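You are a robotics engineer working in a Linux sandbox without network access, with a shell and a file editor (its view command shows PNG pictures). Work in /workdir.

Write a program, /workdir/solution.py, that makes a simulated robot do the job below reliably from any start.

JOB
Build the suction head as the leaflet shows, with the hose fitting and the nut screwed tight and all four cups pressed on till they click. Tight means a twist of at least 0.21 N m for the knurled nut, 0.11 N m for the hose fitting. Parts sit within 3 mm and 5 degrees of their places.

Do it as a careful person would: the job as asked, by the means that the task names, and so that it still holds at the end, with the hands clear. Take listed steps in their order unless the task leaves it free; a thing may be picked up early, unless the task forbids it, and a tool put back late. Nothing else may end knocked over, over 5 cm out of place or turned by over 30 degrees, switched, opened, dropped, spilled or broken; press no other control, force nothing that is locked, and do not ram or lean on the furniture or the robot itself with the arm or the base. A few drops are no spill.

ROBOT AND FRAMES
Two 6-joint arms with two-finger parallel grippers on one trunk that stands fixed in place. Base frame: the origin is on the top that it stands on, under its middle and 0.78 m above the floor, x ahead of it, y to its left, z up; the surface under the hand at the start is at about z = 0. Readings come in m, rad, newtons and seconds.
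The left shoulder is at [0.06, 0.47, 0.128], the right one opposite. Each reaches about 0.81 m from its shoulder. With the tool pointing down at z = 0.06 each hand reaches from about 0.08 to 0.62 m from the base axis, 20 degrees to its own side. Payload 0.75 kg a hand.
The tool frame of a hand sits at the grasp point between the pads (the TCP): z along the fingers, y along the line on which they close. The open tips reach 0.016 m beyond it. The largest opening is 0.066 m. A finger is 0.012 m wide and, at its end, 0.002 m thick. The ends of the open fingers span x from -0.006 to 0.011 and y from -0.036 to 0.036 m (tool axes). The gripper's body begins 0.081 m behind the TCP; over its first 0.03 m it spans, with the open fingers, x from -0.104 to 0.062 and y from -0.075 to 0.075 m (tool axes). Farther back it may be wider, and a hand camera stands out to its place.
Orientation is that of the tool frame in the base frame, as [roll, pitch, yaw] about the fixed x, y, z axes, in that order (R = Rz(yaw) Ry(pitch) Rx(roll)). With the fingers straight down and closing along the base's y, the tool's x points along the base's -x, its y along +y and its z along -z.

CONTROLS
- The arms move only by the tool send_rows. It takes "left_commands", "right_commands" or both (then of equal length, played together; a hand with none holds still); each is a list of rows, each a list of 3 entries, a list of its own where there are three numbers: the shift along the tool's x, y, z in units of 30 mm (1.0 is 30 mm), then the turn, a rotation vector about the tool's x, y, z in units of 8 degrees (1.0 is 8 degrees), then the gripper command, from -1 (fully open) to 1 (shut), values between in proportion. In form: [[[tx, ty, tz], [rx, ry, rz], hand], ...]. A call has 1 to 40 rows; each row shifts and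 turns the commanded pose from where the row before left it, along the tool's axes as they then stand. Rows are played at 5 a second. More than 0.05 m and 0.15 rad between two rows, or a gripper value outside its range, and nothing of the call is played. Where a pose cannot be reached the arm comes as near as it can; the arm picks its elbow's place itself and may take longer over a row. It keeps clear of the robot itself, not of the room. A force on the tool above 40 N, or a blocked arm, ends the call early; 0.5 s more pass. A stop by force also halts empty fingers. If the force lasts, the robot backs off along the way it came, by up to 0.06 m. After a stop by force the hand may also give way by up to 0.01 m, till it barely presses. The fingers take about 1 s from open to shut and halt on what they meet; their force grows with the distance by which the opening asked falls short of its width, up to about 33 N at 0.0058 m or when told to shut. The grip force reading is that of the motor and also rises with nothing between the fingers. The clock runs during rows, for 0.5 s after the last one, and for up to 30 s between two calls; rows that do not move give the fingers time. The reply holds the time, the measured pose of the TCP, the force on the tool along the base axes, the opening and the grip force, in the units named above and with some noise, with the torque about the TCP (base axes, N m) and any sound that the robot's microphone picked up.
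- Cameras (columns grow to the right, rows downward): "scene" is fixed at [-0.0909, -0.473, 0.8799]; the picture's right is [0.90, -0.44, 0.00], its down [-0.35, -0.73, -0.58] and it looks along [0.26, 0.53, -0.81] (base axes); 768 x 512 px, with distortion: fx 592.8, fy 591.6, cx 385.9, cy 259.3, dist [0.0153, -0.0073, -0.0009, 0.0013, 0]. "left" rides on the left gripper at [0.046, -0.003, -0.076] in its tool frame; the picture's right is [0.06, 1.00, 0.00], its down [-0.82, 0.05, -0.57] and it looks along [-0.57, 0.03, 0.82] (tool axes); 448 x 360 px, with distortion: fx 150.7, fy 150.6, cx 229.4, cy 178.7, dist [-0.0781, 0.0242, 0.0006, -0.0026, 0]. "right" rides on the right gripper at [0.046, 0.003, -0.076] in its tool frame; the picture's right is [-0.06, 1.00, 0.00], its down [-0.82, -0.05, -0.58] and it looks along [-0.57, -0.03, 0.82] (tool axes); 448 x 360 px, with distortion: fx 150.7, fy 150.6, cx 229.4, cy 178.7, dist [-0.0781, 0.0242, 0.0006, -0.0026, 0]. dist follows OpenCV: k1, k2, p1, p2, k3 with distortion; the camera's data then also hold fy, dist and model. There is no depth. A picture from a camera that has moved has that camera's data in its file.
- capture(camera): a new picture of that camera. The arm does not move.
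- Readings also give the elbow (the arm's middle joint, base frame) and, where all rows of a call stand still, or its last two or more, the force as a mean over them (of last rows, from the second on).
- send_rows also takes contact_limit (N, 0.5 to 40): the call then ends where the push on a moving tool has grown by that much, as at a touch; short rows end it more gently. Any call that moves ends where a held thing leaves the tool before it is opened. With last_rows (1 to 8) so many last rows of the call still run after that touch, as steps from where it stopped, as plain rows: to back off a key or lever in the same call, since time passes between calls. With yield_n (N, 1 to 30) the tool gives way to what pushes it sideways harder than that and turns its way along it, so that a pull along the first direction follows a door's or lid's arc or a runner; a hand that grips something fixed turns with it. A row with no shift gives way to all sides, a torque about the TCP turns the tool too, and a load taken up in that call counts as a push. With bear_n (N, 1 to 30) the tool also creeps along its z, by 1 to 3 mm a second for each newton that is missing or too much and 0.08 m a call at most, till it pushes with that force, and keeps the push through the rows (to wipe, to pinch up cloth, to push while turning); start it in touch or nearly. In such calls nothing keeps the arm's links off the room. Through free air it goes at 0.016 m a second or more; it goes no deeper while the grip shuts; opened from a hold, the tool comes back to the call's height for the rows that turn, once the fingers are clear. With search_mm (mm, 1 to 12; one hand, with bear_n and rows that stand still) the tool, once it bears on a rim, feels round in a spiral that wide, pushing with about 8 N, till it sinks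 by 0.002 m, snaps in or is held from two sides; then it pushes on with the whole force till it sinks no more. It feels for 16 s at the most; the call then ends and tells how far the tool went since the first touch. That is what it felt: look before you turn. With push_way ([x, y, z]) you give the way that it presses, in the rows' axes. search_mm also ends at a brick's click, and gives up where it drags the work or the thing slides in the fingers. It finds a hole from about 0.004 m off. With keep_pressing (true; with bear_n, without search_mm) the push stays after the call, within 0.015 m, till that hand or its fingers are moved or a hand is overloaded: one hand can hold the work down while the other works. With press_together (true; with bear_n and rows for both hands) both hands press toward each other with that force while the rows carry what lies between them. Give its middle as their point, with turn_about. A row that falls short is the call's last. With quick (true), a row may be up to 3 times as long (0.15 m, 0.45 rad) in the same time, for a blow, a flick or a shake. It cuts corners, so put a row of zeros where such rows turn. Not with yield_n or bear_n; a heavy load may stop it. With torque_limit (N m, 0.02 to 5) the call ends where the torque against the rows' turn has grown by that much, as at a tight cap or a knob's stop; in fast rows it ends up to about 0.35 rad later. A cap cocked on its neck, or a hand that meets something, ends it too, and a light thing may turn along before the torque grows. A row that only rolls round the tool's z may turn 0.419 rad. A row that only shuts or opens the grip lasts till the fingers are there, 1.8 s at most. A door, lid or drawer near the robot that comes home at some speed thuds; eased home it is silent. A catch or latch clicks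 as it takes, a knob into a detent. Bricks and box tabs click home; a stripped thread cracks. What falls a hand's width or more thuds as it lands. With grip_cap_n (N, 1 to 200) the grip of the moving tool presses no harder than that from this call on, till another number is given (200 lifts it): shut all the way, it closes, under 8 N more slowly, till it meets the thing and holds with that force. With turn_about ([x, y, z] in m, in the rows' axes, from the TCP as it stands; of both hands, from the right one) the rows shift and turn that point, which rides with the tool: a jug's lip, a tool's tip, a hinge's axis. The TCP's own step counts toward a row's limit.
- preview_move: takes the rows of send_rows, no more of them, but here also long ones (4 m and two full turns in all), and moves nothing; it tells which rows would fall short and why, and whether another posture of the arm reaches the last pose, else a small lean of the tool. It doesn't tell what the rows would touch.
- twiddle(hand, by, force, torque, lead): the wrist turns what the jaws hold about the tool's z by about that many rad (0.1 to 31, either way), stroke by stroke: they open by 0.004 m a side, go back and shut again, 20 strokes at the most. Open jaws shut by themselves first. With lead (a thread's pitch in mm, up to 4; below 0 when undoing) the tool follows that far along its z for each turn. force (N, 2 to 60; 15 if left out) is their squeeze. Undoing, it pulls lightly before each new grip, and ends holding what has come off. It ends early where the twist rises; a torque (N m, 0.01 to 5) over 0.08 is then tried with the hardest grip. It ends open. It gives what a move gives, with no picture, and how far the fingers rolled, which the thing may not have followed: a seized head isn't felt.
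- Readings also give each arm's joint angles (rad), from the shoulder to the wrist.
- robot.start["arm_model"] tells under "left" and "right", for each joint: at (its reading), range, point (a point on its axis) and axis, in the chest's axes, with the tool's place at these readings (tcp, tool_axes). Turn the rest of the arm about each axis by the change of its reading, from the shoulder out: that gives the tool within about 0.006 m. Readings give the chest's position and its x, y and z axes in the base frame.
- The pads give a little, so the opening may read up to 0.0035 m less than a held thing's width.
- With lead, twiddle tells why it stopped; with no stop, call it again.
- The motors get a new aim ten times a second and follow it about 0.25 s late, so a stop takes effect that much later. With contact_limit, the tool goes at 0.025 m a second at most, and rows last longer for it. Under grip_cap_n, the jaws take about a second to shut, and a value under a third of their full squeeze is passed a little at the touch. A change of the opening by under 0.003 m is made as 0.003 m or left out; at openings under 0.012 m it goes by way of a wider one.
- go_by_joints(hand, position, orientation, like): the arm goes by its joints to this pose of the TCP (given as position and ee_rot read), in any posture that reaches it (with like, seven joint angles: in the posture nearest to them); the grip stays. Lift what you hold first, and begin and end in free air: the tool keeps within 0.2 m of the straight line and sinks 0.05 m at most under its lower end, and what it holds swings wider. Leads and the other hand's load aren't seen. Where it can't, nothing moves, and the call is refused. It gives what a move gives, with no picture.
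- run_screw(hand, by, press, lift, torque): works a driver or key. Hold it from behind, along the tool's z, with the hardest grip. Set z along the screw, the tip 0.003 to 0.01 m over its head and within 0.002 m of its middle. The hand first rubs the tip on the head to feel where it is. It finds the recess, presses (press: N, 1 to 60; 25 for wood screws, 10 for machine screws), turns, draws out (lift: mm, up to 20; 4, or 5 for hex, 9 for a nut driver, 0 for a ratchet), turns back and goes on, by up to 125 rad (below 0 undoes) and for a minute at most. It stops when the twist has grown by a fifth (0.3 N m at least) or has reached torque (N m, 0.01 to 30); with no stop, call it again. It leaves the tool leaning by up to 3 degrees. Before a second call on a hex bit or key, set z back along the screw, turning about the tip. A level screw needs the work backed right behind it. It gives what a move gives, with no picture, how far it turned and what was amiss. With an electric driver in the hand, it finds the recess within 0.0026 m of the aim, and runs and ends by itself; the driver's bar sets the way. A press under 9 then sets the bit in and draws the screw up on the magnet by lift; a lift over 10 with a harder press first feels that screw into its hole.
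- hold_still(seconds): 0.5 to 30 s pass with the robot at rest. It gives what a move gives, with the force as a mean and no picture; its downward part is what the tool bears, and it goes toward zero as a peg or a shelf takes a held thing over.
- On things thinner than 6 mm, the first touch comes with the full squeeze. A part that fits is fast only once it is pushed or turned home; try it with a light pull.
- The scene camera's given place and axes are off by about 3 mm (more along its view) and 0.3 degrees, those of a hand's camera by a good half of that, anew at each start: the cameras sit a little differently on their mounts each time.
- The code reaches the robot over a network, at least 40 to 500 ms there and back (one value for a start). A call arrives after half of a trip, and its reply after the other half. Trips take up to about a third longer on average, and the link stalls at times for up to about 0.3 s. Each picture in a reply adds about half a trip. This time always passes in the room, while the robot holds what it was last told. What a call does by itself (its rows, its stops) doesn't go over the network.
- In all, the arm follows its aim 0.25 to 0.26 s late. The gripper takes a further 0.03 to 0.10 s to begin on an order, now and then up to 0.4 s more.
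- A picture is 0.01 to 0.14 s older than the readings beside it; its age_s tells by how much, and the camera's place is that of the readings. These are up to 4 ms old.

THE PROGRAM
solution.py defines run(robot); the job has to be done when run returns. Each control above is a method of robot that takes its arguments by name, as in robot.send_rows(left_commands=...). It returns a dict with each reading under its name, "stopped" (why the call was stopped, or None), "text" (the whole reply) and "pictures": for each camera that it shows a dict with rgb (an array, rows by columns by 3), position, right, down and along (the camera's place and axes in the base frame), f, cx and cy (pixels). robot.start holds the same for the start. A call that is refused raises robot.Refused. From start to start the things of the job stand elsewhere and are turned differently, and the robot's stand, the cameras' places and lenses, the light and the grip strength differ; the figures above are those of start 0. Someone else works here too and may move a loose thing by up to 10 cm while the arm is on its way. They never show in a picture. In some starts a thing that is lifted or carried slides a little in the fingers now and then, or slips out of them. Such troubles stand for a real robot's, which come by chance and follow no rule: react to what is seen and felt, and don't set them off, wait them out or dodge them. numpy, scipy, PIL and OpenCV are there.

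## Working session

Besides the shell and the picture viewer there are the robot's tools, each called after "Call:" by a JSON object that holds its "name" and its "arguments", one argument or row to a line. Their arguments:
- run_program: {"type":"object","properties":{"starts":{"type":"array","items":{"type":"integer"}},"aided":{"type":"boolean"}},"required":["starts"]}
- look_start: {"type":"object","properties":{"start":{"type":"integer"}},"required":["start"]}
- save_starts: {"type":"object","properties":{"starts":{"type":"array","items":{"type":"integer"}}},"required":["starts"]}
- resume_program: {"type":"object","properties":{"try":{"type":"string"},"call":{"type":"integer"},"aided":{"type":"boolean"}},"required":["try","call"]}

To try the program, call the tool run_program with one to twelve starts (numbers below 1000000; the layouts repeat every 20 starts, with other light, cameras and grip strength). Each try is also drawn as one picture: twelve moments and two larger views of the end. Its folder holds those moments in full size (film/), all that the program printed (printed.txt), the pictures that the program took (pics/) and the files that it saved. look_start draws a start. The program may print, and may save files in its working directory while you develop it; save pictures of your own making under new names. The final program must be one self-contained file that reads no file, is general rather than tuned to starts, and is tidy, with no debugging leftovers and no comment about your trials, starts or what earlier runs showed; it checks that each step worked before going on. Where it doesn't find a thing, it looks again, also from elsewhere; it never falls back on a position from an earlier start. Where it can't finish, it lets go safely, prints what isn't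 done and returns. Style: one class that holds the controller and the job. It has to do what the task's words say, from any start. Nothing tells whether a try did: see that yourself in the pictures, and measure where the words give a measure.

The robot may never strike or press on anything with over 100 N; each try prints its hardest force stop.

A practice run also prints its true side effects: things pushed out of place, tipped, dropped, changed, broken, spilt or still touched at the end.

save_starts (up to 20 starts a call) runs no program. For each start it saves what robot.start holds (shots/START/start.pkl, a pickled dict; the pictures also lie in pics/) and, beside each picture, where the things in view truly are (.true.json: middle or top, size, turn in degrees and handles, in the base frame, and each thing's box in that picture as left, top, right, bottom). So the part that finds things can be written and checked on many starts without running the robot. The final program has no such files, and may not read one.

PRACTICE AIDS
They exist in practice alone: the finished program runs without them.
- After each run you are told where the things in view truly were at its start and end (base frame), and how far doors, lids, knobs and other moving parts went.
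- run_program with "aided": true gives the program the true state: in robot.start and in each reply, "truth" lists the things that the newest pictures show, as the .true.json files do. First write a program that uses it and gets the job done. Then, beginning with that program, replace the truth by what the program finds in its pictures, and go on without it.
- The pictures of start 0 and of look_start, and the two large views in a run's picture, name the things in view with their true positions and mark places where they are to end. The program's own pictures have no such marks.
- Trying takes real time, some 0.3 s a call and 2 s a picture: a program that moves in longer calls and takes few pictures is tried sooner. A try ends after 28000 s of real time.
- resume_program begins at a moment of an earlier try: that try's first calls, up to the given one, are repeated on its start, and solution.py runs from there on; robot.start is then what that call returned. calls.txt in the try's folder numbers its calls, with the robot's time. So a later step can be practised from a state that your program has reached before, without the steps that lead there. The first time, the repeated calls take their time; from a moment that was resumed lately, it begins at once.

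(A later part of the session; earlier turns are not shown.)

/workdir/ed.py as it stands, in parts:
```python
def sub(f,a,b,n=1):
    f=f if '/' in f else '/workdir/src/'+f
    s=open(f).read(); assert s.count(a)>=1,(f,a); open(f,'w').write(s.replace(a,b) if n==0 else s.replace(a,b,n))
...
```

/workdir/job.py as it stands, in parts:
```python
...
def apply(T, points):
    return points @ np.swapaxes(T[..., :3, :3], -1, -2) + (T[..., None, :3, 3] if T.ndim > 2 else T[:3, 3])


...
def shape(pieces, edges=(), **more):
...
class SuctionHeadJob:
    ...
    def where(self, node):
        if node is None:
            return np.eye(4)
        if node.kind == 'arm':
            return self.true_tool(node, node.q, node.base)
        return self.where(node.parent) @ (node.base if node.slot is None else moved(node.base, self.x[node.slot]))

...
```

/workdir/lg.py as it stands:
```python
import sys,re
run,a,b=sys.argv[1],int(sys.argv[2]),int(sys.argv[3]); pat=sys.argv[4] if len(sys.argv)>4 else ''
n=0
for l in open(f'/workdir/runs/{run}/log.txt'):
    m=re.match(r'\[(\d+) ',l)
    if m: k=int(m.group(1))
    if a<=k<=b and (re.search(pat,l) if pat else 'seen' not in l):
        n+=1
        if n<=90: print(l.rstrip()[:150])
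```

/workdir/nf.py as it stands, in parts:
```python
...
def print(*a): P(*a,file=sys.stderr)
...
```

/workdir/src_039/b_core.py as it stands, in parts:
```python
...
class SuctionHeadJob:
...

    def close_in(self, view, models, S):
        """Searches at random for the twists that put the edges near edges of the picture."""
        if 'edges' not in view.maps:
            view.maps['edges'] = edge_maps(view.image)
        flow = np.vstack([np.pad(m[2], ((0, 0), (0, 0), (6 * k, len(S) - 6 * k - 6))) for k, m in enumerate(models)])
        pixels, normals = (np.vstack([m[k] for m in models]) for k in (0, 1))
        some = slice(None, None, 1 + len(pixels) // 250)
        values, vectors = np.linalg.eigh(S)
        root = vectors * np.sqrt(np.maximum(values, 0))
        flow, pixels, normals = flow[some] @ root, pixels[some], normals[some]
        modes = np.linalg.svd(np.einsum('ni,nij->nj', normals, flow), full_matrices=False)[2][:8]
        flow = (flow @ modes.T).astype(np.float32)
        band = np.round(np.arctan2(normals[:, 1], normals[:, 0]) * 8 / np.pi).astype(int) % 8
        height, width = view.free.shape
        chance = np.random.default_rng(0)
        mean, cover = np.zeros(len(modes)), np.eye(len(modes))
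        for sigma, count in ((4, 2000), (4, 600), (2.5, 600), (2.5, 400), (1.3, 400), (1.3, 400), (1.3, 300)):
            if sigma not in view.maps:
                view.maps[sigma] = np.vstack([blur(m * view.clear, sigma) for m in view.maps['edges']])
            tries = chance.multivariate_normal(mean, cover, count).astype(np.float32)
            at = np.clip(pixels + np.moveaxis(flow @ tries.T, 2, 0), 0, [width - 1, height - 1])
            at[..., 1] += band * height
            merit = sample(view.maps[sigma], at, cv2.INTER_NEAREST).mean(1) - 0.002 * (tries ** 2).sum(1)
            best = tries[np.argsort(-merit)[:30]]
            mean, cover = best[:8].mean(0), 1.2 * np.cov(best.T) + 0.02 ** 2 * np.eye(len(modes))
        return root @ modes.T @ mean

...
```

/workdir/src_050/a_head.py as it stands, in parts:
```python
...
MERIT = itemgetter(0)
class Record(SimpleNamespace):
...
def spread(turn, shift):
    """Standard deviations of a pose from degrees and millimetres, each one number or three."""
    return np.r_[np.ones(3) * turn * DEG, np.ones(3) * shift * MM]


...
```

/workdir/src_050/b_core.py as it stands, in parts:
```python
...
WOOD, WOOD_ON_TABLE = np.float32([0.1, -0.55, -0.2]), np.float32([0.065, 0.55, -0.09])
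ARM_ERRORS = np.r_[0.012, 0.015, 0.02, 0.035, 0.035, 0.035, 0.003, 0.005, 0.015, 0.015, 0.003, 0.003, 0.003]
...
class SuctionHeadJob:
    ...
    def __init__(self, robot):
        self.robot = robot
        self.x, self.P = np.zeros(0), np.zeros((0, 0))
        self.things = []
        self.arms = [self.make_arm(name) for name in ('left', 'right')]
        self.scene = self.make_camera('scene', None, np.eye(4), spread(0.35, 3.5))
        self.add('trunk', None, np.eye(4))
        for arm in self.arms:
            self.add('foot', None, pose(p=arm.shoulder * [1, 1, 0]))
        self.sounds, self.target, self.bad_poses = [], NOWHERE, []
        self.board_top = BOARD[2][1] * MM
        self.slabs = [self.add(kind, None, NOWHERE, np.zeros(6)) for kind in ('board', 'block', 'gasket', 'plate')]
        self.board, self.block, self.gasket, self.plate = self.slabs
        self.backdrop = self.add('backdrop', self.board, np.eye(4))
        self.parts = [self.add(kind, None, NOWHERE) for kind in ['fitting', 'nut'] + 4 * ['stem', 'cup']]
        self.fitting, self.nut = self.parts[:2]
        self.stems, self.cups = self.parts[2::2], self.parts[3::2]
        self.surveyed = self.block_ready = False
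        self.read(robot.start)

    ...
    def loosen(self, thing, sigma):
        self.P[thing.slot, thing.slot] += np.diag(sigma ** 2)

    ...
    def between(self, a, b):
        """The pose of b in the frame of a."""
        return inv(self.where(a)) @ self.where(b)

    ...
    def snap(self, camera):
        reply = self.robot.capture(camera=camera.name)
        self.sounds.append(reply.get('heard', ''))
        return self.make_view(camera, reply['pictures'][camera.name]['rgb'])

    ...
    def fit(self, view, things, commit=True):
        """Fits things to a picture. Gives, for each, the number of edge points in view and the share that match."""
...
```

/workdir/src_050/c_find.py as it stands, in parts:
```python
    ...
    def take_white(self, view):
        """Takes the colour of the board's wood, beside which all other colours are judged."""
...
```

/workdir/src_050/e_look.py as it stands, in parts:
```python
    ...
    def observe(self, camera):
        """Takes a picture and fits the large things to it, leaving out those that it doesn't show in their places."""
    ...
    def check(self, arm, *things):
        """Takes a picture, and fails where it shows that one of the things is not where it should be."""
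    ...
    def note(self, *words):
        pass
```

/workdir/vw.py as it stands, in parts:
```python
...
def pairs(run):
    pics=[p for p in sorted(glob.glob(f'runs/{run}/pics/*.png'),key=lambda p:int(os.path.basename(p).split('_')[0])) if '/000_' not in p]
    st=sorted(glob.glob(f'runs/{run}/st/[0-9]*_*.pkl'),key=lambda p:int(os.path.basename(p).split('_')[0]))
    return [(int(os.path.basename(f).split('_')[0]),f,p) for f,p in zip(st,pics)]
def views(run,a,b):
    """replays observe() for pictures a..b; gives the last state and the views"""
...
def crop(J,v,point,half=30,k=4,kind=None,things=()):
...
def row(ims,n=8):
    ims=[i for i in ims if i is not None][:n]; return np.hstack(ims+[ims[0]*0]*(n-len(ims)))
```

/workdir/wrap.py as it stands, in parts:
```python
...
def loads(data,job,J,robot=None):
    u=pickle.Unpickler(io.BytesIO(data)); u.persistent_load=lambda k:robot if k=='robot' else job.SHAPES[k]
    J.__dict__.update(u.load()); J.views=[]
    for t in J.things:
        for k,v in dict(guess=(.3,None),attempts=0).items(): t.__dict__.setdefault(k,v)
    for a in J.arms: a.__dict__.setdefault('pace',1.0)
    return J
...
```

```bash
cd /workdir && python3 - <<'E'
import vw,cv2,numpy as np,job
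from job import *
run='052_start307'; ims=[]
for n,f,p in vw.pairs(run):
    if 94<=n<=192 and not 157<=n<=186:
        J,V=vw.views(run,n,n); v=V[0]; t=J.fitting
        pt=apply(J.where(t),t.shape.middle)
        c=vw.crop(J,v,pt,half=40,k=4,things=[t])
        if c is not None: ims.append(c)
print(len(ims))
cv2.imwrite('v/a.png',np.vstack([vw.row(ims[i:i+5],5) for i in range(0,len(ims),5)]))
E
python3 lg.py 052_start307 186 260 | grep -v "route\|spot\|shows \(cup\|stem\|nut\)" | cut -c1-130 | head -40
```

```text
15
[186 339s] STEP put in the hose fitting cpu 53
[190 343s] inspect fitting -73 0.05 [ 332.9 -271.    15.2] [40.4 -1.7  9.9] 84
[218 382s]    fits [(166, 0.35), (164, 0.35)]
[218 382s] inspect fitting 166 0.35 [ 394.6 -321.8   16.3] [0.2 1.8 1.5] 86
[218 382s] move fitting right 1.95 35.0 [ 290.7 -193.9    5.9]
[220 389s]    shows fitting 453 0.53 [ 0.5  0.  -1.1]
[222 393s]    approach right 14 [-0.2  1.   0.9]
[223 393s]    shows fitting 501 0.56 [-0.6  0.6 -0.8]
[226 398s]    approach right 0 [ 0.4  0.4 -0.6]
[228 400s]    shut 23.4
[228 400s] take fitting gap 0.0234 centred by 0.66
[234 411s]    approach right 8.0 [ 0.2  0.1 -1.5]
[237 415s]    approach right 2.0 [0.4 0.4 0.2]
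[237 415s] line up fitting
[245 425s] inspect fitting 297 0.47 [ 290.6 -194.4    6. ] [ 0.5  0.  -1.8] 0
[245 425s] fetch fitting right 2.82 0.00011459665254114654
[247 428s]    shows fitting 357 0.62 [-0.1 -0.5  2.1]
[249 432s]    approach right 14 [0.6 1.4 0.4]
[250 432s]    shows fitting 401 0.52 [-0.3 -0.5  1.9]
[253 437s]    approach right 0 [0.  0.6 0.6]
[255 439s]    shut 20.5
[255 439s] take fitting gap 0.0205 centred by 1.38
```

View /workdir/v/a.png

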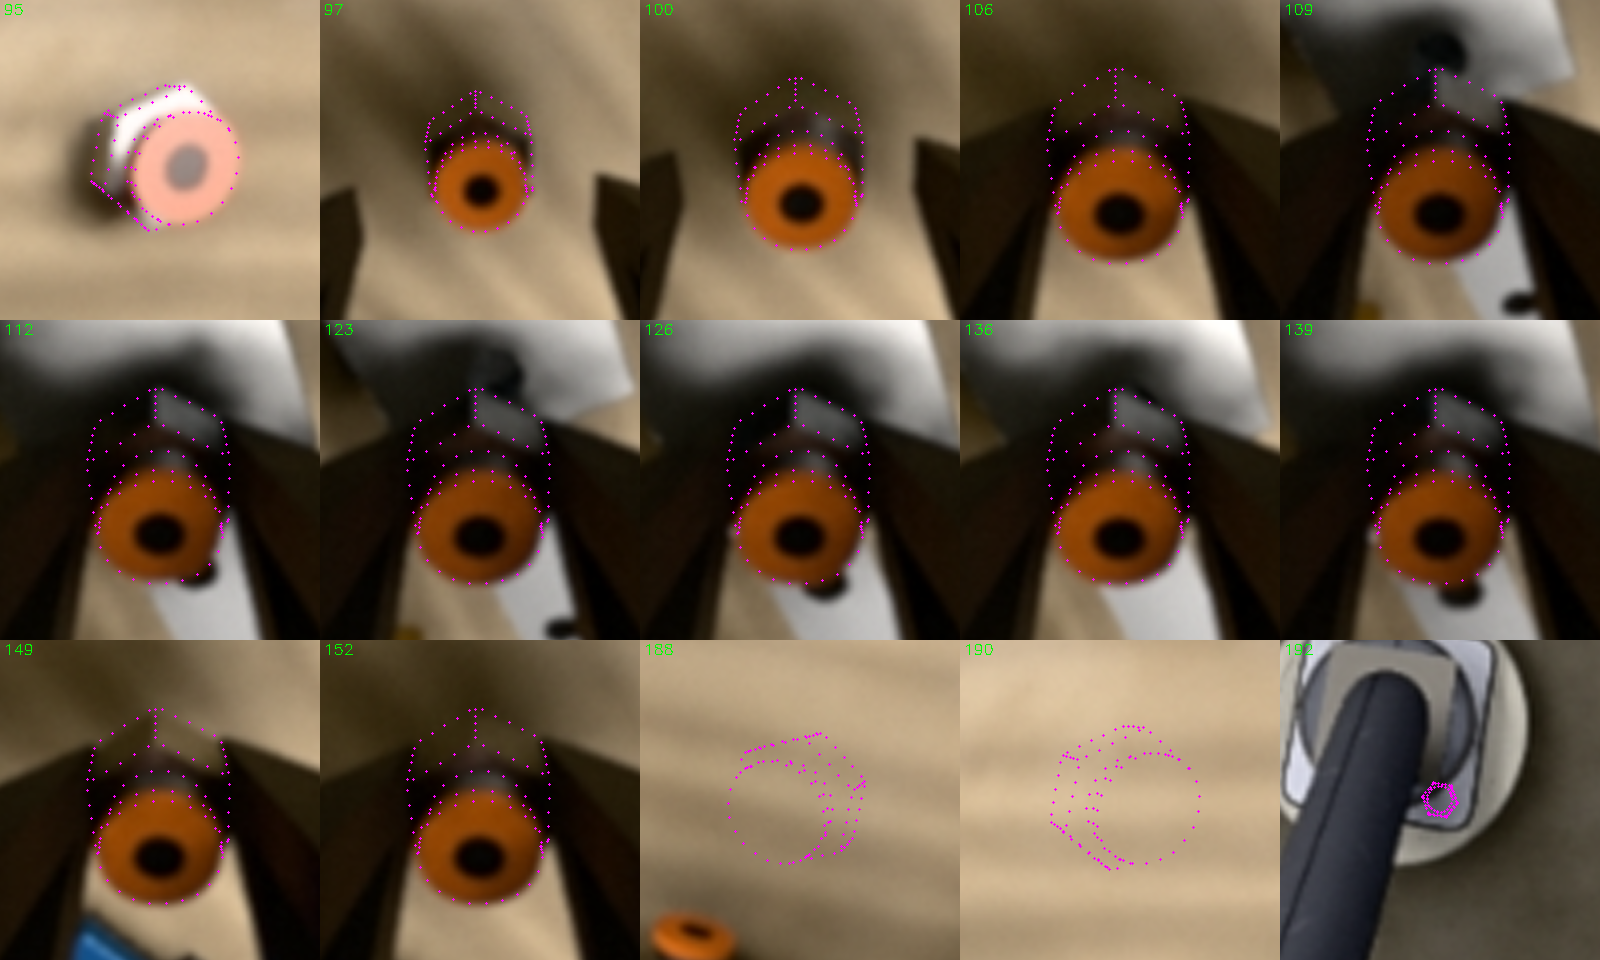

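```bash
cd /workdir && cat ed.py; sed -n 1,75p src/e_look.py; grep -n "def seek_slabs" -A24 src/e_look.py; grep -n "def inspect" -A24 src/e_look.py; grep -n "close_in" src/*.py; python3 lg.py 052_start302 345 425 | grep -v "route\|approach\|shows \(cup\|stem\|fitt\)" | cut -c1-130
```

```text
def sub(f,a,b,n=1):
    f=f if '/' in f else '/workdir/src/'+f
    s=open(f).read(); assert s.count(a)>=1,(f,a); open(f,'w').write(s.replace(a,b) if n==0 else s.replace(a,b,n))
def between(f,a,b,new):
    f=f if '/' in f else '/workdir/src/'+f
    s=open(f).read(); i=s.index(a); j=s.index(b,i) if b else len(s); open(f,'w').write(s[:i]+new+s[j:])

    # ------------------------------------------------------------ looking

    def observe(self, camera):
        """Takes a picture and fits the large things to it, leaving out those that it doesn't show in their places."""
        view, arm = self.snap(camera), camera.parent
        if arm is not None and arm.held is None and camera.checks < 3:
            before = self.x.copy(), self.P
            (_, share), = self.fit(Record(**{**vars(view), 'clear': view.free, 'maps': {}}), [arm.fingers])
            if share > 0.7:
                camera.checks += 1
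            else:
                self.x, self.P = before
        things = [thing for thing in self.slabs if not thing.lost]
        view.scores = dict.fromkeys(self.slabs, (0, 0.0))
        while things:
            before = self.x.copy(), self.P
            scores = self.fit(view, things)
            view.scores.update(zip(things, scores))
            misfit = [(0.55 - share) * min(count, 60) for count, share in scores]
            if max(misfit) <= 0:
                break
            self.x, self.P = before
            things.pop(np.argmax(misfit))
        view.eye = self.between(self.board, camera)
        self.take_white(view)
        view.maps = {}
        self.note('   seen', *[f'{t.kind} {count}:{share:.2f}' for t, (count, share) in view.scores.items()])
        return view

    def check(self, arm, *things):
        """Takes a picture, and fails where it shows that one of the things is not where it should be."""
        view = self.observe(arm.camera)
        for thing in things:
            if thing in self.parts:
                size, share, _ = self.shown([view], thing, spread(1, 1.2))
                there = size < 60 or share > 0.15
            else:
                there = self.confirm(view, thing)
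            if not there:
                if thing.seat is not None and not thing.fast:
                    thing.aim, thing.seat = thing.seat, None
                raise RuntimeError(f'the {thing.kind} is not where it was')

    def shown(self, views, part, sigma):
        """The length of a part's edges in pictures, the share of them that is seen, and the pose that fits."""
        patches = self.patches(views, part.kind, self.colour_spot(part), [part])
        _, share, T = self.match(patches, part.shape, self.where(part), sigma, (1.5, 1, 0, 0))
        size = sum(self.evidence(patch, part.shape, T, T[None], 0)[1] for patch in patches)
        self.note('   shows', part.kind, round(size), round(share, 2), step_to(T, self.where(part))[3:] * 1000)
        return size, share, T

    def confirm(self, view, thing):
        """Whether a picture allows that a large thing is at its place, or near it."""
        def pooled(scores):
            counts, shares = np.transpose(scores)
            return counts.sum(), counts @ shares / max(counts.sum(), 1)

        group = [slab for slab in self.slabs if slab is thing or slab.parent is thing is self.block]
        count, share = pooled([view.scores[slab] for slab in group])
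        if count < 40 or share > 0.5:
            return True
        before = self.x.copy(), self.P.copy()
        self.loosen(thing, spread(3, [6, 6, 3]) if thing.parent in self.arms else spread([0.5, 0.5, 3], [6, 6, 0.5]))
        count, share = pooled(self.fit(view, group))
        self.note('   refit', thing.kind, count, share)
        if share < 0.65:
            self.x, self.P = before
        return share >= 0.65 or thing is self.board

    def viewpoint(self, arm, point, side, ignore):
        """The best tool pose for a close look at a point; side sets the camera off to one side."""
        yaw, tilt, span = (a.ravel() for a in np.meshgrid(np.arange(-180, 180, 15) * DEG, np.arange(-10, 41, 10) * DEG,
                                                           [0.125, 0.15, 0.18, 0.23]))
        poses = np.tile(np.eye(4), (len(yaw), 1, 1))
126:    def seek_slabs(self, camera):
127-        """Takes a picture and searches it for the large things that are lost."""
128-        view = self.observe(camera)
129-        for thing, height, sigma in ((self.board, 6, spread([0.05, 0.05, 1], [6, 6, 0.1])),
130-                                     (self.gasket, 17, spread([0.1, 0.1, 2], [6, 6, 0.2])),
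131-                                     (self.plate, 22, spread([0.1, 0.1, 2], [6, 6, 0.2])),
132-                                     (self.block, 37, spread([3, 3, 2], [6, 6, 3]))):
133-            if thing.lost and (thing is self.board or not self.board.lost):
134-                if thing.misses and thing in (self.gasket, self.plate):
135-                    top = thing.shape.high[2] / MM
136-                    self.find_slab(view, thing, {6 + top: [0], 14 + top: [0, -45, 45], 30 + top: [0]},
137-                                   spread([5, 5, 3], 6))
138-                else:
139-                    self.find_slab(view, thing, {height: [0]}, sigma)
140-                if thing is not self.board:
141-                    self.loosen(thing, spread(0.3, 1.0))
142-        view.eye, view.maps = self.between(self.board, camera), {}
143-        return view
144-
145-    def search(self, views, kind):
146-        """Looks in pictures for the lost parts of a kind; places where they proved not to be come last."""
147-        def trust(point):
148-            return 0.45 ** sum(norm(point - T[:3, 3]) < 0.03 for part in lost for T in part.misses)
149-
150-        lost = [part for part in self.parts if part.kind == kind and part.lost]
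168:    def inspect(self, thing):
169-        """Takes two close looks at a loose thing and corrects its pose. Tells whether it is there."""
170-        arm = self.nearest_arm(thing)
171-        if thing in self.slabs:
172-            self.loosen(thing, spread([0.3, 0.3, 1], [2, 2, 0.3]))
173-            views = self.close_looks(arm, self.where(thing)[:3, 3], [thing])
174-            view = views[-1]
175-            return (self.confirm(view, thing) and max(view.scores[thing][0] for view in views) > 30
176-                    and self.colour_share(view, thing, likeness(view.image, view.wood, thing.kind)) > 0.2)
177-        spot = self.colour_spot(thing)
178-        views = self.close_looks(arm, spot, [thing])
179-        fits = [self.fit_part(views, thing.kind, spot, [thing], self.where(thing))]
180-        if fits[0][1] < 0.4:
181-            near = [point for point, _ in self.spots(views, [thing]) if norm((point - spot)[:2]) < 0.04]
182-            fits += [self.fit_part(views, thing.kind, point, [thing]) for point in near[:2]]
183-        _, share, T = max(fits, key=MERIT)
184-        self.note('   fits', [(round(f[0]), round(float(f[1]), 2)) for f in fits]) if len(fits) > 1 else None
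185-        self.note('inspect', thing.kind, round(max(fits, key=MERIT)[0]), round(share, 2), T[:3, 3] * 1000, step_to(T, self.where(thing))[3:] * 1000, round(angle(T[:3, 2], EZ) / DEG))
186-        thing.base = inv(self.where(thing.parent)) @ T
187-        return share > (0.28 if thing is self.nut else 0.21)
188-
189-    def locate(self, thing):
190-        """Makes sure of where a loose thing is; if it is not there, searches for it from more and more places."""
191-        for attempt in range(11):
192-            if not thing.lost:
src/b_core.py:273:    def close_in(view, models, S):
src/b_core.py:318:                    self.x = start + self.P @ Z.T @ np.linalg.solve(S, self.close_in(view, models, S))
[349 699s]    shut 28.6
[349 699s] take nut gap 0.0286 centred by 0.65
[352 704s]    send_rows stopped in row 5 (left hand): the held thing left the tool
[352 704s] TROUBLE the nut slipped out of the fingers
[353 705s] STEP recover cpu 52
[381 749s] spot nut [135.3 176.1  12. ] 0.45 219 0.41 91
[381 749s] spot nut [ 521.9 -401.    12. ] 0.29 3 0.16 158
[381 749s] spot nut [ 422.1 -227.5   12. ] 0.28 0 0.0 93
[381 749s] spot nut [224.1 260.   22. ] 0.25 26 0.18 88
[381 749s] spot nut [223.7 163.2  12. ] 0.25 28 0.19 82
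[381 749s] spot nut [ 104.7 -428.6   22. ] 0.24 0 0.33 90
[381 749s] spot nut [102.5 403.4  50. ] 0.24 3 0.59 171
[381 749s] spot nut [225.3 214.5  22. ] 0.22 -25 0.12 20
[382 763s] STEP put on the nut cpu 67
[382 763s] TROUBLE a place cannot be looked at
[383 765s] STEP recover cpu 67
[407 800s] spot nut [135.9 179.   12. ] 0.48 151 0.36 92
[407 800s] spot nut [ 299.5 -177.3   12. ] 0.39 0 0.0 180
[407 800s] spot nut [ 520.2 -405.2   12. ] 0.38 26 0.22 139
[407 800s] spot nut [411.1 362.1  12. ] 0.35 28 0.21 116
[407 800s] spot nut [ 529.7 -344.6   12. ] 0.35 23 0.22 150
[407 800s] spot nut [ 423.4 -227.2   12. ] 0.28 0 0.0 89
[407 800s] spot nut [448.8  -8.7  50. ] 0.28 36 0.22 67
[407 800s] spot nut [ 276.2 -247.6   12. ] 0.27 0 0.0 180
[408 813s] STEP put on the nut cpu 81
[412 818s] inspect nut 177 0.46 [137.5 164.4  14. ] [-0.  -0.1 -0.5] 91
[412 818s] move nut left 1.6 55.0 [278.3 163.7   6.1]
[415 829s]    shows nut 186 0.41 [ 0.1  0.1 -0.2]
[418 834s]    shows nut 233 0.52 [-0.1  0.2 -0.3]
[423 843s]    shut 27.9
[423 843s] take nut gap 0.0279 centred by 0.37
```

```bash
cd /workdir && sed -n 268,300p src/b_core.py; grep -n "def search" -A22 src/e_look.py; grep -n "checks" src/*.py; grep -n "self.surveyed = self.block_ready" src/*.py
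```

```text
        normals = unit(np.einsum('nij,nj->ni', by_shift, tangents))[:, ::-1] * [1, -1]
        flow = np.concatenate([np.cross((points - T[:3, 3])[:, None], by_shift), by_shift], -1)
        return pixels, normals, flow, np.linalg.solve(self.twists(np.eye(3), T[:3, 3]), G - G_camera)

    @staticmethod
    def close_in(view, models, S):
        """Searches at random for the twists that put the edges near edges of the picture."""
        if 'edges' not in view.maps:
            view.maps['edges'] = edge_maps(view.image)
        flow = np.vstack([np.pad(m[2], ((0, 0), (0, 0), (6 * k, len(S) - 6 * k - 6))) for k, m in enumerate(models)])
        pixels, normals = (np.vstack([m[k] for m in models]) for k in (0, 1))
        some = slice(None, None, 1 + len(pixels) // 250)
        values, vectors = np.linalg.eigh(S)
        root = vectors * np.sqrt(np.maximum(values, 0))
        flow, pixels, normals = flow[some] @ root, pixels[some], normals[some]
        modes = np.linalg.svd(np.einsum('ni,nij->nj', normals, flow), full_matrices=False)[2][:8]
        flow = (flow @ modes.T).astype(np.float32)
        band = np.round(np.arctan2(normals[:, 1], normals[:, 0]) * 8 / np.pi).astype(int) % 8
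        height, width = view.free.shape
        chance = np.random.default_rng(0)
        mean, cover = np.zeros(len(modes)), np.eye(len(modes))
        for sigma, count in ((4, 2000), (4, 600), (2.5, 600), (2.5, 400), (1.3, 400), (1.3, 400), (1.3, 300)):
            if sigma not in view.maps:
                view.maps[sigma] = np.vstack([blur(m * view.clear, sigma) for m in view.maps['edges']])
            tries = chance.multivariate_normal(mean, cover, count).astype(np.float32)
            at = np.clip(pixels + np.moveaxis(flow @ tries.T, 2, 0), 0, [width - 1, height - 1])
            at[..., 1] += band * height
            merit = sample(view.maps[sigma], at, cv2.INTER_NEAREST).mean(1) - 0.002 * (tries ** 2).sum(1)
            best = tries[np.argsort(-merit)[:30]]
            mean, cover = best[:8].mean(0), 1.2 * np.cov(best.T) + 0.02 ** 2 * np.eye(len(modes))
        return root @ modes.T @ mean

    def fit(self, view, things, commit=True):
145:    def search(self, views, kind):
146-        """Looks in pictures for the lost parts of a kind; places where they proved not to be come last."""
147-        def trust(point):
148-            return 0.45 ** sum(norm(point - T[:3, 3]) < 0.03 for part in lost for T in part.misses)
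149-
150-        lost = [part for part in self.parts if part.kind == kind and part.lost]
151-        spots = self.spots(views, lost) if lost else []
152-        doubted, found = sum(trust(point) < 1 for point, _ in spots), []
153-        for point, strength in spots[:doubted + (8 if kind == 'nut' else len(lost) + 3)]:
154-            _, share, T = self.fit_part(views, kind, point, lost)
155-            self.note('spot', kind, point * 1000, round(strength, 2), round(_), round(share, 2), round(angle(T[:3, 2], EZ) / DEG))
156-            if share * strength ** 0.3 > (0.06 if kind == 'fitting' else 0.1):
157-                found.append((share * strength ** 0.5 * trust(point), T))
158-        for _, T in sorted(found, key=MERIT, reverse=True):
159-            taken = [part for part in self.parts if not part.lost
160-                     and distance(part.shape, apply(inv(self.where(part)) @ T, SHAPES[kind].skin)).min() < -2 * MM]
161-            if lost and not taken:
162-                part = lost.pop()
163-                part.parent, part.base, part.lost = self.board, inv(self.where(self.board)) @ T, False
164-
165-    def colour_spot(self, part):
166-        return apply(self.where(part), part.shape.coloured.middle)
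167-
src/a_head.py:218:    """Points on the fingers and on the gripper's body, for checks of clearance."""
src/b_core.py:116:                      slot=self.new_states(sigma), lens=lens, wood=WOOD, checks=0)
src/e_look.py:7:        if arm is not None and arm.held is None and camera.checks < 3:
src/e_look.py:11:                camera.checks += 1
src/b_core.py:82:        self.surveyed = self.block_ready = False
```

```bash
cd /workdir && python3 - <<'E'
from ed import *
sub('b_core.py','''    @staticmethod
    def close_in(view, models, S):''','''    def close_in(self, view, models, S):''')
sub('b_core.py','''        chance = np.random.default_rng(0)
        mean, cover = np.zeros(len(modes))''','''        mean, cover = np.zeros(len(modes))''')
sub('b_core.py','tries = chance.multivariate_normal(mean, cover, count)','tries = self.chance.multivariate_normal(mean, cover, count)')
sub('b_core.py','wood=WOOD, checks=0)','wood=WOOD, checks=0, proofs=0)')
sub('b_core.py','''        self.robot = robot
''','''        self.robot, self.chance = robot, np.random.default_rng(0)
''')
between('e_look.py','    def observe(self, camera):','    def check(self, arm','''    def observe(self, camera):
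        """Takes a picture and fits the fingers and the large things to it."""
        view, arm = self.snap(camera), camera.parent
        if arm is not None and arm.held is None and camera.checks < 3:
            before = self.x.copy(), self.P
            (_, share), = self.fit(Record(**{**vars(view), 'clear': view.free, 'maps': {}}), [arm.fingers])
            if share > 0.7:
                camera.checks += 1
            else:
                self.x, self.P = before
        self.register(view)
        view.eye = self.between(self.board, camera)
        self.take_white(view)
        view.maps = {}
        self.note('   seen', *[f'{t.kind} {count}:{share:.2f}' for t, (count, share) in view.scores.items()])
        return view

    def fit_slabs(self, view):
        """Fits the large things to a picture, leaving out those that it doesn't show in their places."""
        things, scores = [thing for thing in self.slabs if not thing.lost], dict.fromkeys(self.slabs, (0, 0.0))
        while things:
            before = self.x.copy(), self.P
            scores.update(zip(things, self.fit(view, things)))
            misfit = [(0.55 - share) * min(count, 60) for count, share in map(scores.get, things)]
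            if max(misfit) <= 0:
                break
            self.x, self.P = before
            things.pop(np.argmax(misfit))
        return scores

    def register(self, view):
        """Fits the large things, searching again and more widely where the board agrees badly with the picture.

        Until some pictures have proved a camera's calibration, one that fits in no way is not used.
        """
        camera, start, tries = view.camera, (self.x, self.P), []
        for doubt in (0, 0.2, 0.5, 0.5, 1, 1, 1, 1.5, 1.5, 1.5):
            self.x, self.P = start[0].copy(), start[1].copy()
            self.loosen(self.board, doubt * spread([0, 0, 1], [12, 12, 0]))
            scores = self.fit_slabs(view)
            count, share = scores[self.board]
            if share > 0.7 or not doubt:
                tries.append((sum(n * s for n, s in scores.values() if s > 0.55), scores, self.x, self.P))
            if share > 0.8 or not doubt and (count < 40 or share > 0.55 and camera.proofs > 2):
                break
        self.note('   register', doubt, [round(t[0]) for t in tries], tries[0][1][self.board]) if doubt else None
        _, view.scores, self.x, self.P = max(tries, key=MERIT)
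        count, share = view.scores[self.board]
        camera.proofs += count > 60 and share > 0.8
        if camera.proofs < 3 and count >= 40 and share < 0.55:
            (self.x, self.P), view.clear = start, np.zeros_like(view.clear)

''')
E
sed -i "s/    for a in J.arms: a.__dict__.setdefault('pace',1.0)/    for a in J.arms: a.__dict__.setdefault('pace',1.0); a.camera.__dict__.setdefault('proofs',5)\n    J.scene.__dict__.setdefault('proofs',5); J.__dict__.setdefault('chance',np.random.default_rng(0))/" wrap.py
./build.sh; python3 rp.py 052,050,045 0; python3 rp.py 052,050,045 1;  python3 rp.py 052,050,045 1.7
```

```text
050_start269 17 [0.96 0.99 0.96 0.95 0.9  0.62 0.99 0.97 0.95 0.97] [347. -18.]
050_start274 19 [0.99 0.97 0.97 0.96 0.9  0.61 0.94 0.98 0.95 0.91] [278. -65.]
runs 34 locked wrong 0 poor views 2 secs 60
052_start305 5 [0.99 0.97 0.94 0.95 0.92 0.6  0.95 0.97 0.96 0.95] [330. -80.]
052_start308 8 [0.95 0.94 0.39 0.8  0.85 0.91 0.85 0.93 0.93 0.81] [290. -71.]
050_start205 11 [0.99 0.99 0.95 0.95 0.93 0.62 0.99 0.99 0.97 0.97] [332. -83.]
050_start265 14 [0.37 0.36 0.46 0.83 0.85 0.95 0.86 0.95 0.95 0.9 ] [327. -77.]
050_start269 17 [0.96 0.99 0.89 0.88 0.87 0.55 0.88 0.94 0.92 0.75] [342. -22.]
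045_start227 25 [0.61 0.92 0.97 0.98 0.93 0.9  0.92 0.86 0.92 0.86] [286. -14.]
045_start232 29 [0.86 0.88 0.85 0.78 0.76 0.53 0.83 0.9  0.89 0.91] [337. -66.]
runs 34 locked wrong 0 poor views 9 secs 64
052_start294 0 [1.   0.96 0.96 0.96 0.89 0.64 0.48 0.96 0.97 0.36] [295. -66.]
052_start301 1 [0.57 0.41 0.93 0.98 0.93 0.94 0.93 0.95 0.94 0.88] [336. -19.]
052_start304 4 [0.99 0.96 0.96 0.99 0.87 0.57 0.59 0.37 0.58 0.25] [300. -48.]
052_start305 5 [0.99 0.97 0.95 0.96 0.92 0.33 0.22 0.3  0.29 0.36] [314. -87.]
052_start308 8 [0.41 0.27 0.28 0.28 0.4  0.36 0.71 0.67 0.72 0.36] [338. -56.]
052_start321 9 [0.98 0.99 0.97 0.96 0.88 0.57 0.81 0.87 0.8  0.66] [340. -14.]
050_start174 10 [0.97 0.92 0.95 0.95 0.88 0.21 0.21 0.26 0.41 0.73] [281. -64.]
050_start205 11 [0.99 0.96 0.95 0.93 0.91 0.47 0.33 0.41 0.52 0.34] [382. -76.]
050_start264 13 [0.98 0.99 0.93 0.98 0.87 0.64 0.89 0.95 0.96 0.92] [295. -17.]
050_start265 14 [0.28 0.26 0.36 0.29 0.35 0.25 0.23 0.51 0.59 0.95] [316. -70.]
050_start269 17 [0.67 0.99 0.9  0.88 0.89 0.6  0.97 0.95 0.9  0.93] [340. -19.]
050_start284 21 [0.72 0.9  0.92 0.98 0.89 0.16 0.29 0.28 0.31 0.36] [291. -22.]
045_start225 24 [0.3  0.43 0.73 0.77 0.49 0.48 0.48 0.42 0.51 0.59] [ 368. -363.]
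045_start227 25 [0.32 0.28 0.38 0.35 0.61 0.91 0.94 0.87 0.91 0.86] [289. -17.]
045_start229 27 [0.82 0.83 0.75 0.77 0.74 0.56 0.56 0.58 0.55 0.34] [337. -15.]
045_start230 28 [0.31 0.27 0.42 0.42 0.9  0.92 0.91 0.95 0.97 0.86] [294. -22.]
045_start232 29 [0.86 0.89 0.85 0.78 0.81 0.54 0.86 0.87 0.24 0.9 ] [332. -62.]
045_start238 32 [0.33 0.33 0.46 0.38 0.5  0.93 0.97 0.96 0.95 0.89] [283. -58.]
runs 34 locked wrong 10 poor views 77 secs 121
```

```bash
cd /workdir && python3 - <<'E'
from ed import *
between('e_look.py','    def register(self, view):','    def check(self, arm','''    def register(self, view):
        """Fits the large things, searching again and more widely where the board agrees badly with the picture.

        Until some pictures have proved a camera's calibration, only one that fits well is used.
        """
        camera, start, tries = view.camera, (self.x, self.P), []
        proved = camera.proofs > 2 or camera is self.scene
        for doubt in (0, 0.2, 0.5, 0.5, 1, 1, 1, 1.5, 1.5, 1.5):
            self.x, self.P = start[0].copy(), start[1].copy()
            self.loosen(self.board, doubt * spread([0, 0, 1], [12, 12, 0]))
            if not proved:
                self.P[camera.parent.errors, camera.parent.errors] += np.diag((doubt * ARM_ERRORS / 1.5) ** 2)
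            scores = self.fit_slabs(view)
            count, share = scores[self.board]
            if share > 0.7 or not doubt:
                tries.append((sum(n * s for n, s in scores.values() if s > 0.55), scores, self.x, self.P))
            if share > 0.8 or not doubt and proved and (count < 40 or share > 0.55):
                break
        self.note('   register', doubt, [round(t[0]) for t in tries], tries[0][1][self.board]) if doubt else None
        matched, view.scores, self.x, self.P = max(tries, key=MERIT)
        count, share = view.scores[self.board]
        camera.proofs += count > 60 and share > 0.8
        if not proved and count and (share < 0.7 or matched < 0.5 * sum(n for n, _ in view.scores.values())):
            (self.x, self.P), view.clear = start, np.zeros_like(view.clear)

''')
E
./build.sh; python3 rp.py 052,050,045 0; python3 rp.py 052,050,045 1;  python3 rp.py 052,050,045 1.7
```

```text
052_start308 8 [0.96 0.94 0.8  0.68 0.54 0.45 0.81 0.83 0.58 0.72] [300. -77.]
050_start269 17 [0.96 0.99 0.96 0.95 0.9  0.62 0.99 0.97 0.95 0.97] [347. -18.]
050_start274 19 [0.99 0.97 0.97 0.96 0.9  0.61 0.57 0.98 0.95 0.81] [279. -64.]
045_start228 26 [0.98 0.99 0.65 0.73 0.4  0.46 0.39 0.63 0.81 0.54] [301. -94.]
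runs 34 locked wrong 0 poor views 11 secs 56
052_start305 5 [0.99 0.97 0.94 0.96 0.92 0.61 0.53 0.95 0.96 0.95] [329. -80.]
052_start308 8 [0.95 0.94 0.78 0.67 0.58 0.82 0.9  0.85 0.58 0.62] [296. -73.]
050_start265 14 [0.37 0.36 0.54 0.52 0.6  0.52 0.39 0.94 0.94 0.95] [328. -78.]
050_start269 17 [0.96 0.99 0.9  0.88 0.87 0.54 0.7  0.94 0.91 0.93] [339. -23.]
045_start227 25 [0.59 0.43 0.35 0.65 0.94 0.91 0.92 0.87 0.92 0.86] [287. -15.]
045_start232 29 [0.86 0.88 0.85 0.78 0.76 0.53 0.83 0.91 0.86 0.89] [336. -65.]
runs 34 locked wrong 2 poor views 17 secs 70
052_start294 0 [1.   0.96 0.96 0.96 0.89 0.68 0.37 0.98 0.97 0.73] [279. -67.]
052_start301 1 [0.57 0.37 0.46 0.84 0.94 0.93 0.92 0.95 0.93 0.89] [337. -20.]
052_start304 4 [0.99 0.96 0.96 0.99 0.87 0.57 0.89 0.95 0.96 0.93] [294. -21.]
052_start305 5 [0.99 0.97 0.95 0.96 0.92 0.46 0.26 0.3  0.36 0.29] [315. -86.]
052_start308 8 [0.75 0.94 0.79 0.67 0.57 0.79 0.88 0.75 0.71 0.7 ] [284. -81.]
052_start321 9 [0.98 0.99 0.97 0.96 0.88 0.57 0.82 0.88 0.8  0.69] [336. -16.]
050_start174 10 [0.87 0.91 0.95 0.96 0.88 0.22 0.22 0.7  0.4  0.55] [277. -61.]
050_start205 11 [0.99 0.96 0.95 0.93 0.91 0.63 0.67 0.98 0.96 0.97] [331. -84.]
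050_start265 14 [0.28 0.25 0.35 0.29 0.48 0.24 0.22 0.71 0.95 0.95] [321. -73.]
050_start269 17 [0.67 0.99 0.92 0.89 0.88 0.59 0.71 0.95 0.9  0.76] [337. -19.]
045_start225 24 [0.3  0.43 0.88 0.9  0.71 0.58 0.68 0.68 0.74 0.57] [ 348. -347.]
045_start227 25 [0.32 0.28 0.38 0.35 0.62 0.9  0.94 0.87 0.92 0.86] [302. -22.]
045_start229 27 [0.82 0.83 0.75 0.77 0.74 0.56 0.72 0.89 0.81 0.88] [344. -20.]
045_start230 28 [0.56 0.28 0.43 0.43 0.9  0.92 0.9  0.95 0.97 0.86] [294. -22.]
045_start232 29 [0.86 0.89 0.85 0.78 0.81 0.58 0.52 0.9  0.89 0.89] [340. -67.]
045_start238 32 [0.33 0.33 0.46 0.38 0.37 0.93 0.98 0.96 0.95 0.89] [282. -59.]
runs 34 locked wrong 5 poor views 46 secs 112
```

```bash
cd /workdir && python3 lg.py 052_start308 0 30 seen | cut -c1-90; python3 lg.py 045_start228 0 30 seen | cut -c1-90; cp job.py /tmp/job_new.py; cp job_050.py job.py; H=400 python3 ov.py 052_start308 12 14 25; cp v/ov.png v/ov1.png;  H=400 python3 ov.py 045_start228 12 16 23; cp /tmp/job_new.py job.py; python3 -c "
import cv2,numpy as np
cv2.imwrite('v/a.png',np.vstack([cv2.imread('v/ov1.png'),cv2.imread('v/ov.png')]))"
```

```text
[6 8s]    seen board 0:0.00 block 0:0.00 gasket 0:0.00 plate 0:0.00
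[8 13s]    seen board 204:0.96 block 0:0.00 gasket 65:0.94 plate 0:0.00
[10 16s]    seen board 113:0.97 block 0:0.00 gasket 65:0.90 plate 0:0.00
[12 19s]    seen board 122:0.49 block 0:0.00 gasket 139:0.98 plate 0:0.00
[14 22s]    seen board 198:0.86 block 144:0.94 gasket 85:0.88 plate 0:0.00
[16 26s]    seen board 178:0.95 block 192:0.94 gasket 88:0.15 plate 0:0.00
[19 32s]    seen board 68:0.91 block 167:0.87 gasket 0:0.00 plate 52:0.98
[21 34s]    seen board 45:0.89 block 0:0.00 gasket 0:0.00 plate 48:1.00
[23 36s]    seen board 120:0.88 block 48:0.96 gasket 94:0.97 plate 130:1.00
[25 39s]    seen board 96:0.76 block 220:0.93 gasket 64:0.97 plate 89:0.97
[27 42s]    seen board 238:0.83 block 153:0.96 gasket 139:0.89 plate 97:0.95
[6 9s]    seen board 0:0.00 block 0:0.00 gasket 0:0.00 plate 0:0.00
[8 15s]    seen board 201:0.98 block 0:0.00 gasket 62:1.00 plate 0:0.00
[10 18s]    seen board 169:0.99 block 0:0.00 gasket 66:0.98 plate 0:0.00
[12 21s]    seen board 141:0.46 block 0:0.00 gasket 130:1.00 plate 119:0.61
[14 25s]    seen board 197:0.86 block 216:0.92 gasket 84:0.92 plate 74:0.59
[16 29s]    seen board 174:0.95 block 209:0.96 gasket 89:0.14 plate 98:0.23
[19 35s]    seen board 68:0.64 block 184:0.91 gasket 0:0.00 plate 63:0.89
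[21 37s]    seen board 46:0.78 block 31:1.00 gasket 0:0.00 plate 52:0.50
[23 40s]    seen board 132:0.67 block 71:0.29 gasket 84:1.00 plate 119:0.53
[25 43s]    seen board 97:0.63 block 220:0.54 gasket 62:0.98 plate 92:0.59
[27 47s]    seen board 237:0.93 block 159:0.95 gasket 135:0.33 plate 101:0.26
```

View /workdir/v/a.png

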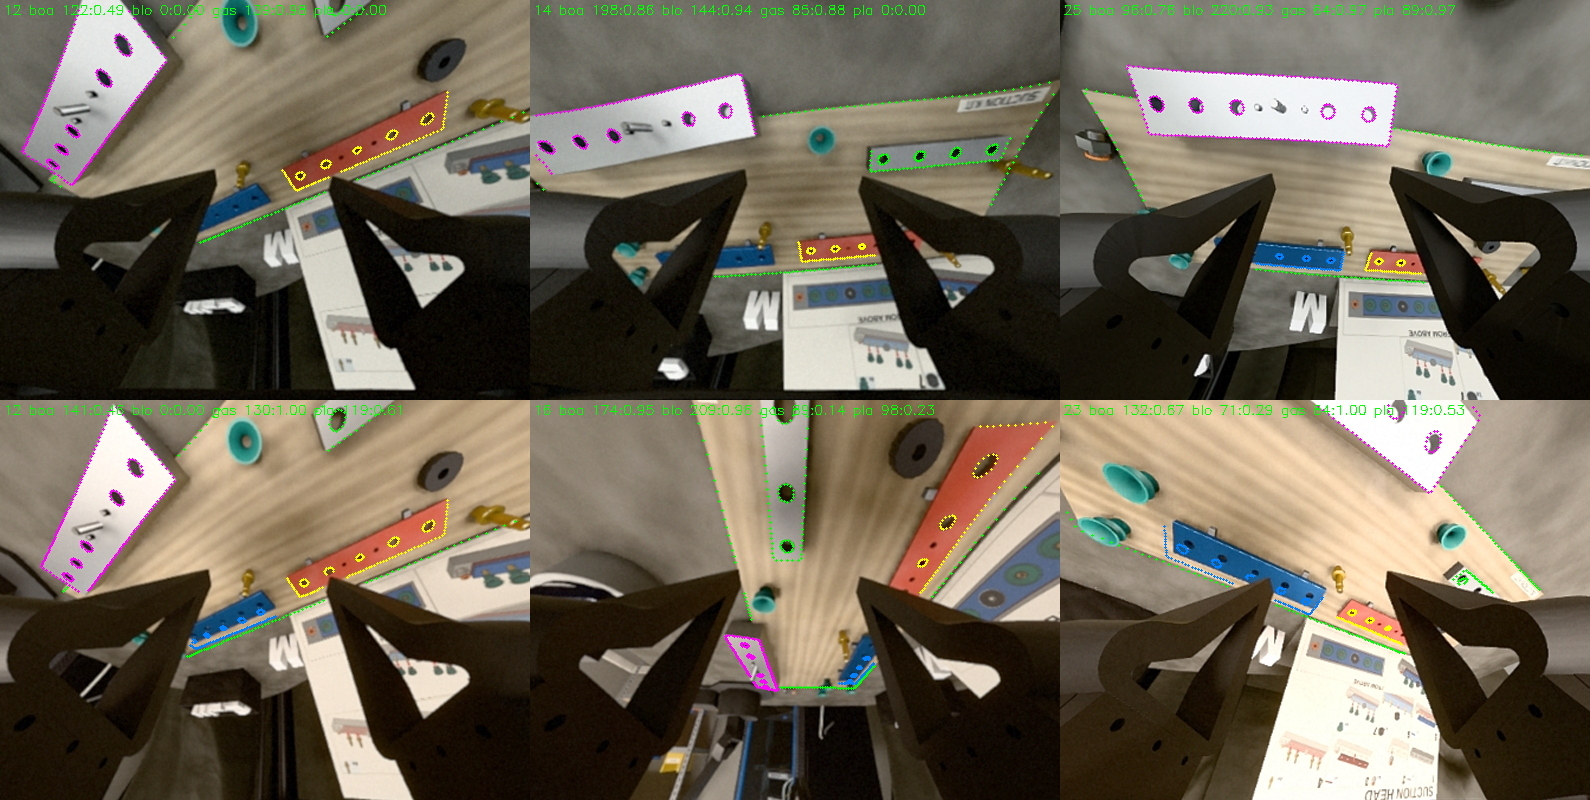

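```bash
cd /workdir && python3 - <<'E'
from ed import *
between('e_look.py','    def register(self, view):','    def check(self, arm','''    def register(self, view):
        """Fits the large things, searching again and more widely where the board agrees badly with the picture.

        Until some pictures have proved a camera's calibration, one that fits in no way is not used.
        """
        camera, start, tries = view.camera, (self.x, self.P), []
        proved = camera.proofs > 2 or camera is self.scene
        for doubt in (0, 0.2, 0.5, 0.5, 1, 1, 1, 1.5, 1.5, 1.5):
            self.x, self.P = start[0].copy(), start[1].copy()
            self.loosen(self.board, doubt * spread([0, 0, 1], [12, 12, 0]))
            if not proved:
                self.P[camera.parent.errors, camera.parent.errors] += np.diag((doubt * ARM_ERRORS * VA) ** 2)
            scores = self.fit_slabs(view)
            count, share = scores[self.board]
            if share > 0.7 or not doubt:
                tries.append((sum(n * s for n, s in scores.values() if s > 0.55), scores, self.x, self.P))
            if share > 0.8 or not doubt and (count < 40 or proved and share > 0.55):
                break
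        self.note('   register', doubt, [round(t[0]) for t in tries], tries[0][1][self.board]) if doubt else None
        matched, view.scores, self.x, self.P = max(tries, key=MERIT)
        count, share = view.scores[self.board]
        camera.proofs += count > 60 and share > 0.8
        if not proved and count >= 40 and (share < 0.55 or matched < VB * sum(n for n, _ in view.scores.values())):
            (self.x, self.P), view.clear = start, np.zeros_like(view.clear)

''')
E
./build.sh; for v in "0 0" "0 0.5" "0.66 0" "0.66 0.5"; do set -- $v; (cat job.py; echo "VA,VB=$1,$2") > jv.py; echo == $v; JOB=jv python3 rp.py 052,050,045 0 | tail -4;  JOB=jv python3 rp.py 052,050,045 1.3 | tail -1; done
```

```text
== 0 0
050_start269 17 [0.96 0.99 0.96 0.95 0.9  0.62 0.99 0.97 0.95 0.97] [347. -18.]
050_start274 19 [0.99 0.97 0.97 0.96 0.9  0.61 0.94 0.98 0.95 0.91] [278. -65.]
runs 34 locked wrong 0 poor views 2 secs 56
runs 34 locked wrong 2 poor views 25 secs 79
== 0 0.5
050_start269 17 [0.96 0.99 0.96 0.95 0.9  0.62 0.99 0.97 0.95 0.97] [347. -18.]
050_start274 19 [0.99 0.97 0.97 0.96 0.9  0.61 0.6  0.98 0.95 0.81] [279. -64.]
runs 34 locked wrong 0 poor views 3 secs 44
runs 34 locked wrong 1 poor views 28 secs 70
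== 0.66 0
050_start269 17 [0.96 0.99 0.96 0.95 0.9  0.62 0.99 0.97 0.95 0.97] [347. -18.]
050_start274 19 [0.99 0.97 0.97 0.96 0.9  0.61 0.94 0.98 0.95 0.91] [278. -65.]
045_start225 24 [0.72 0.99 0.95 0.97 0.94 0.53 1.   0.98 0.95 0.96] [329. -81.]
runs 34 locked wrong 1 poor views 6 secs 65
runs 34 locked wrong 2 poor views 22 secs 85
== 0.66 0.5
050_start269 17 [0.96 0.99 0.96 0.95 0.9  0.62 0.99 0.97 0.95 0.97] [347. -18.]
050_start274 19 [0.99 0.97 0.97 0.96 0.9  0.61 0.46 0.98 0.95 0.81] [279. -64.]
045_start225 24 [0.72 0.99 0.95 0.97 0.94 0.53 1.   0.98 0.95 0.96] [329. -81.]
runs 34 locked wrong 1 poor views 7 secs 68
runs 34 locked wrong 2 poor views 29 secs 96
```

```bash
cd /workdir && cmp solution.py final_050.py && echo "solution = final_050"; python3 - <<'E'
from ed import *
sub('e_look.py','''            if not proved:
                self.P[camera.parent.errors, camera.parent.errors] += np.diag((doubt * ARM_ERRORS * VA) ** 2)
''','')
sub('e_look.py','matched, view.scores, self.x, self.P = max','_, view.scores, self.x, self.P = max')
sub('e_look.py',"count >= 40 and (share < 0.55 or matched < VB * sum(n for n, _ in view.scores.values())):","count >= 40 and share < 0.55:")
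E
grep -n "def register" -A24 src/e_look.py; grep -n "    def put(" -A14 src/b_core.py
```

```text
solution = final_050
34:    def register(self, view):
35-        """Fits the large things, searching again and more widely where the board agrees badly with the picture.
36-
37-        Until some pictures have proved a camera's calibration, one that fits in no way is not used.
38-        """
39-        camera, start, tries = view.camera, (self.x, self.P), []
40-        proved = camera.proofs > 2 or camera is self.scene
41-        for doubt in (0, 0.2, 0.5, 0.5, 1, 1, 1, 1.5, 1.5, 1.5):
42-            self.x, self.P = start[0].copy(), start[1].copy()
43-            self.loosen(self.board, doubt * spread([0, 0, 1], [12, 12, 0]))
44-            scores = self.fit_slabs(view)
45-            count, share = scores[self.board]
46-            if share > 0.7 or not doubt:
47-                tries.append((sum(n * s for n, s in scores.values() if s > 0.55), scores, self.x, self.P))
48-            if share > 0.8 or not doubt and (count < 40 or proved and share > 0.55):
49-                break
50-        self.note('   register', doubt, [round(t[0]) for t in tries], tries[0][1][self.board]) if doubt else None
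51-        _, view.scores, self.x, self.P = max(tries, key=MERIT)
52-        count, share = view.scores[self.board]
53-        camera.proofs += count > 60 and share > 0.8
54-        if not proved and count >= 40 and share < 0.55:
55-            (self.x, self.P), view.clear = start, np.zeros_like(view.clear)
56-
57-    def check(self, arm, *things):
58-        """Takes a picture, and fails where it shows that one of the things is not where it should be."""
126:    def put(self, thing, parent, base, sigma):
127-        """Forgets where a thing was, and gives it a pose in its parent's frame."""
128-        thing.parent, thing.base, thing.lost = parent, base, False
129-        self.x[thing.slot] = self.P[thing.slot] = self.P[:, thing.slot] = 0
130-        self.loosen(thing, sigma)
131-
132-    def lose(self, thing, missed=False):
133-        """Forgets where a thing is. A small part may still be close by, unless a close look or a grip has missed it."""
134-        if missed or thing in self.slabs:
135-            thing.misses.append(self.where(thing))
136-        thing.parent, thing.base, thing.lost, thing.seat = None, NOWHERE, True, None
137-
138-    def loosen(self, thing, sigma):
139-        self.P[thing.slot, thing.slot] += np.diag(sigma ** 2)
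140-
```

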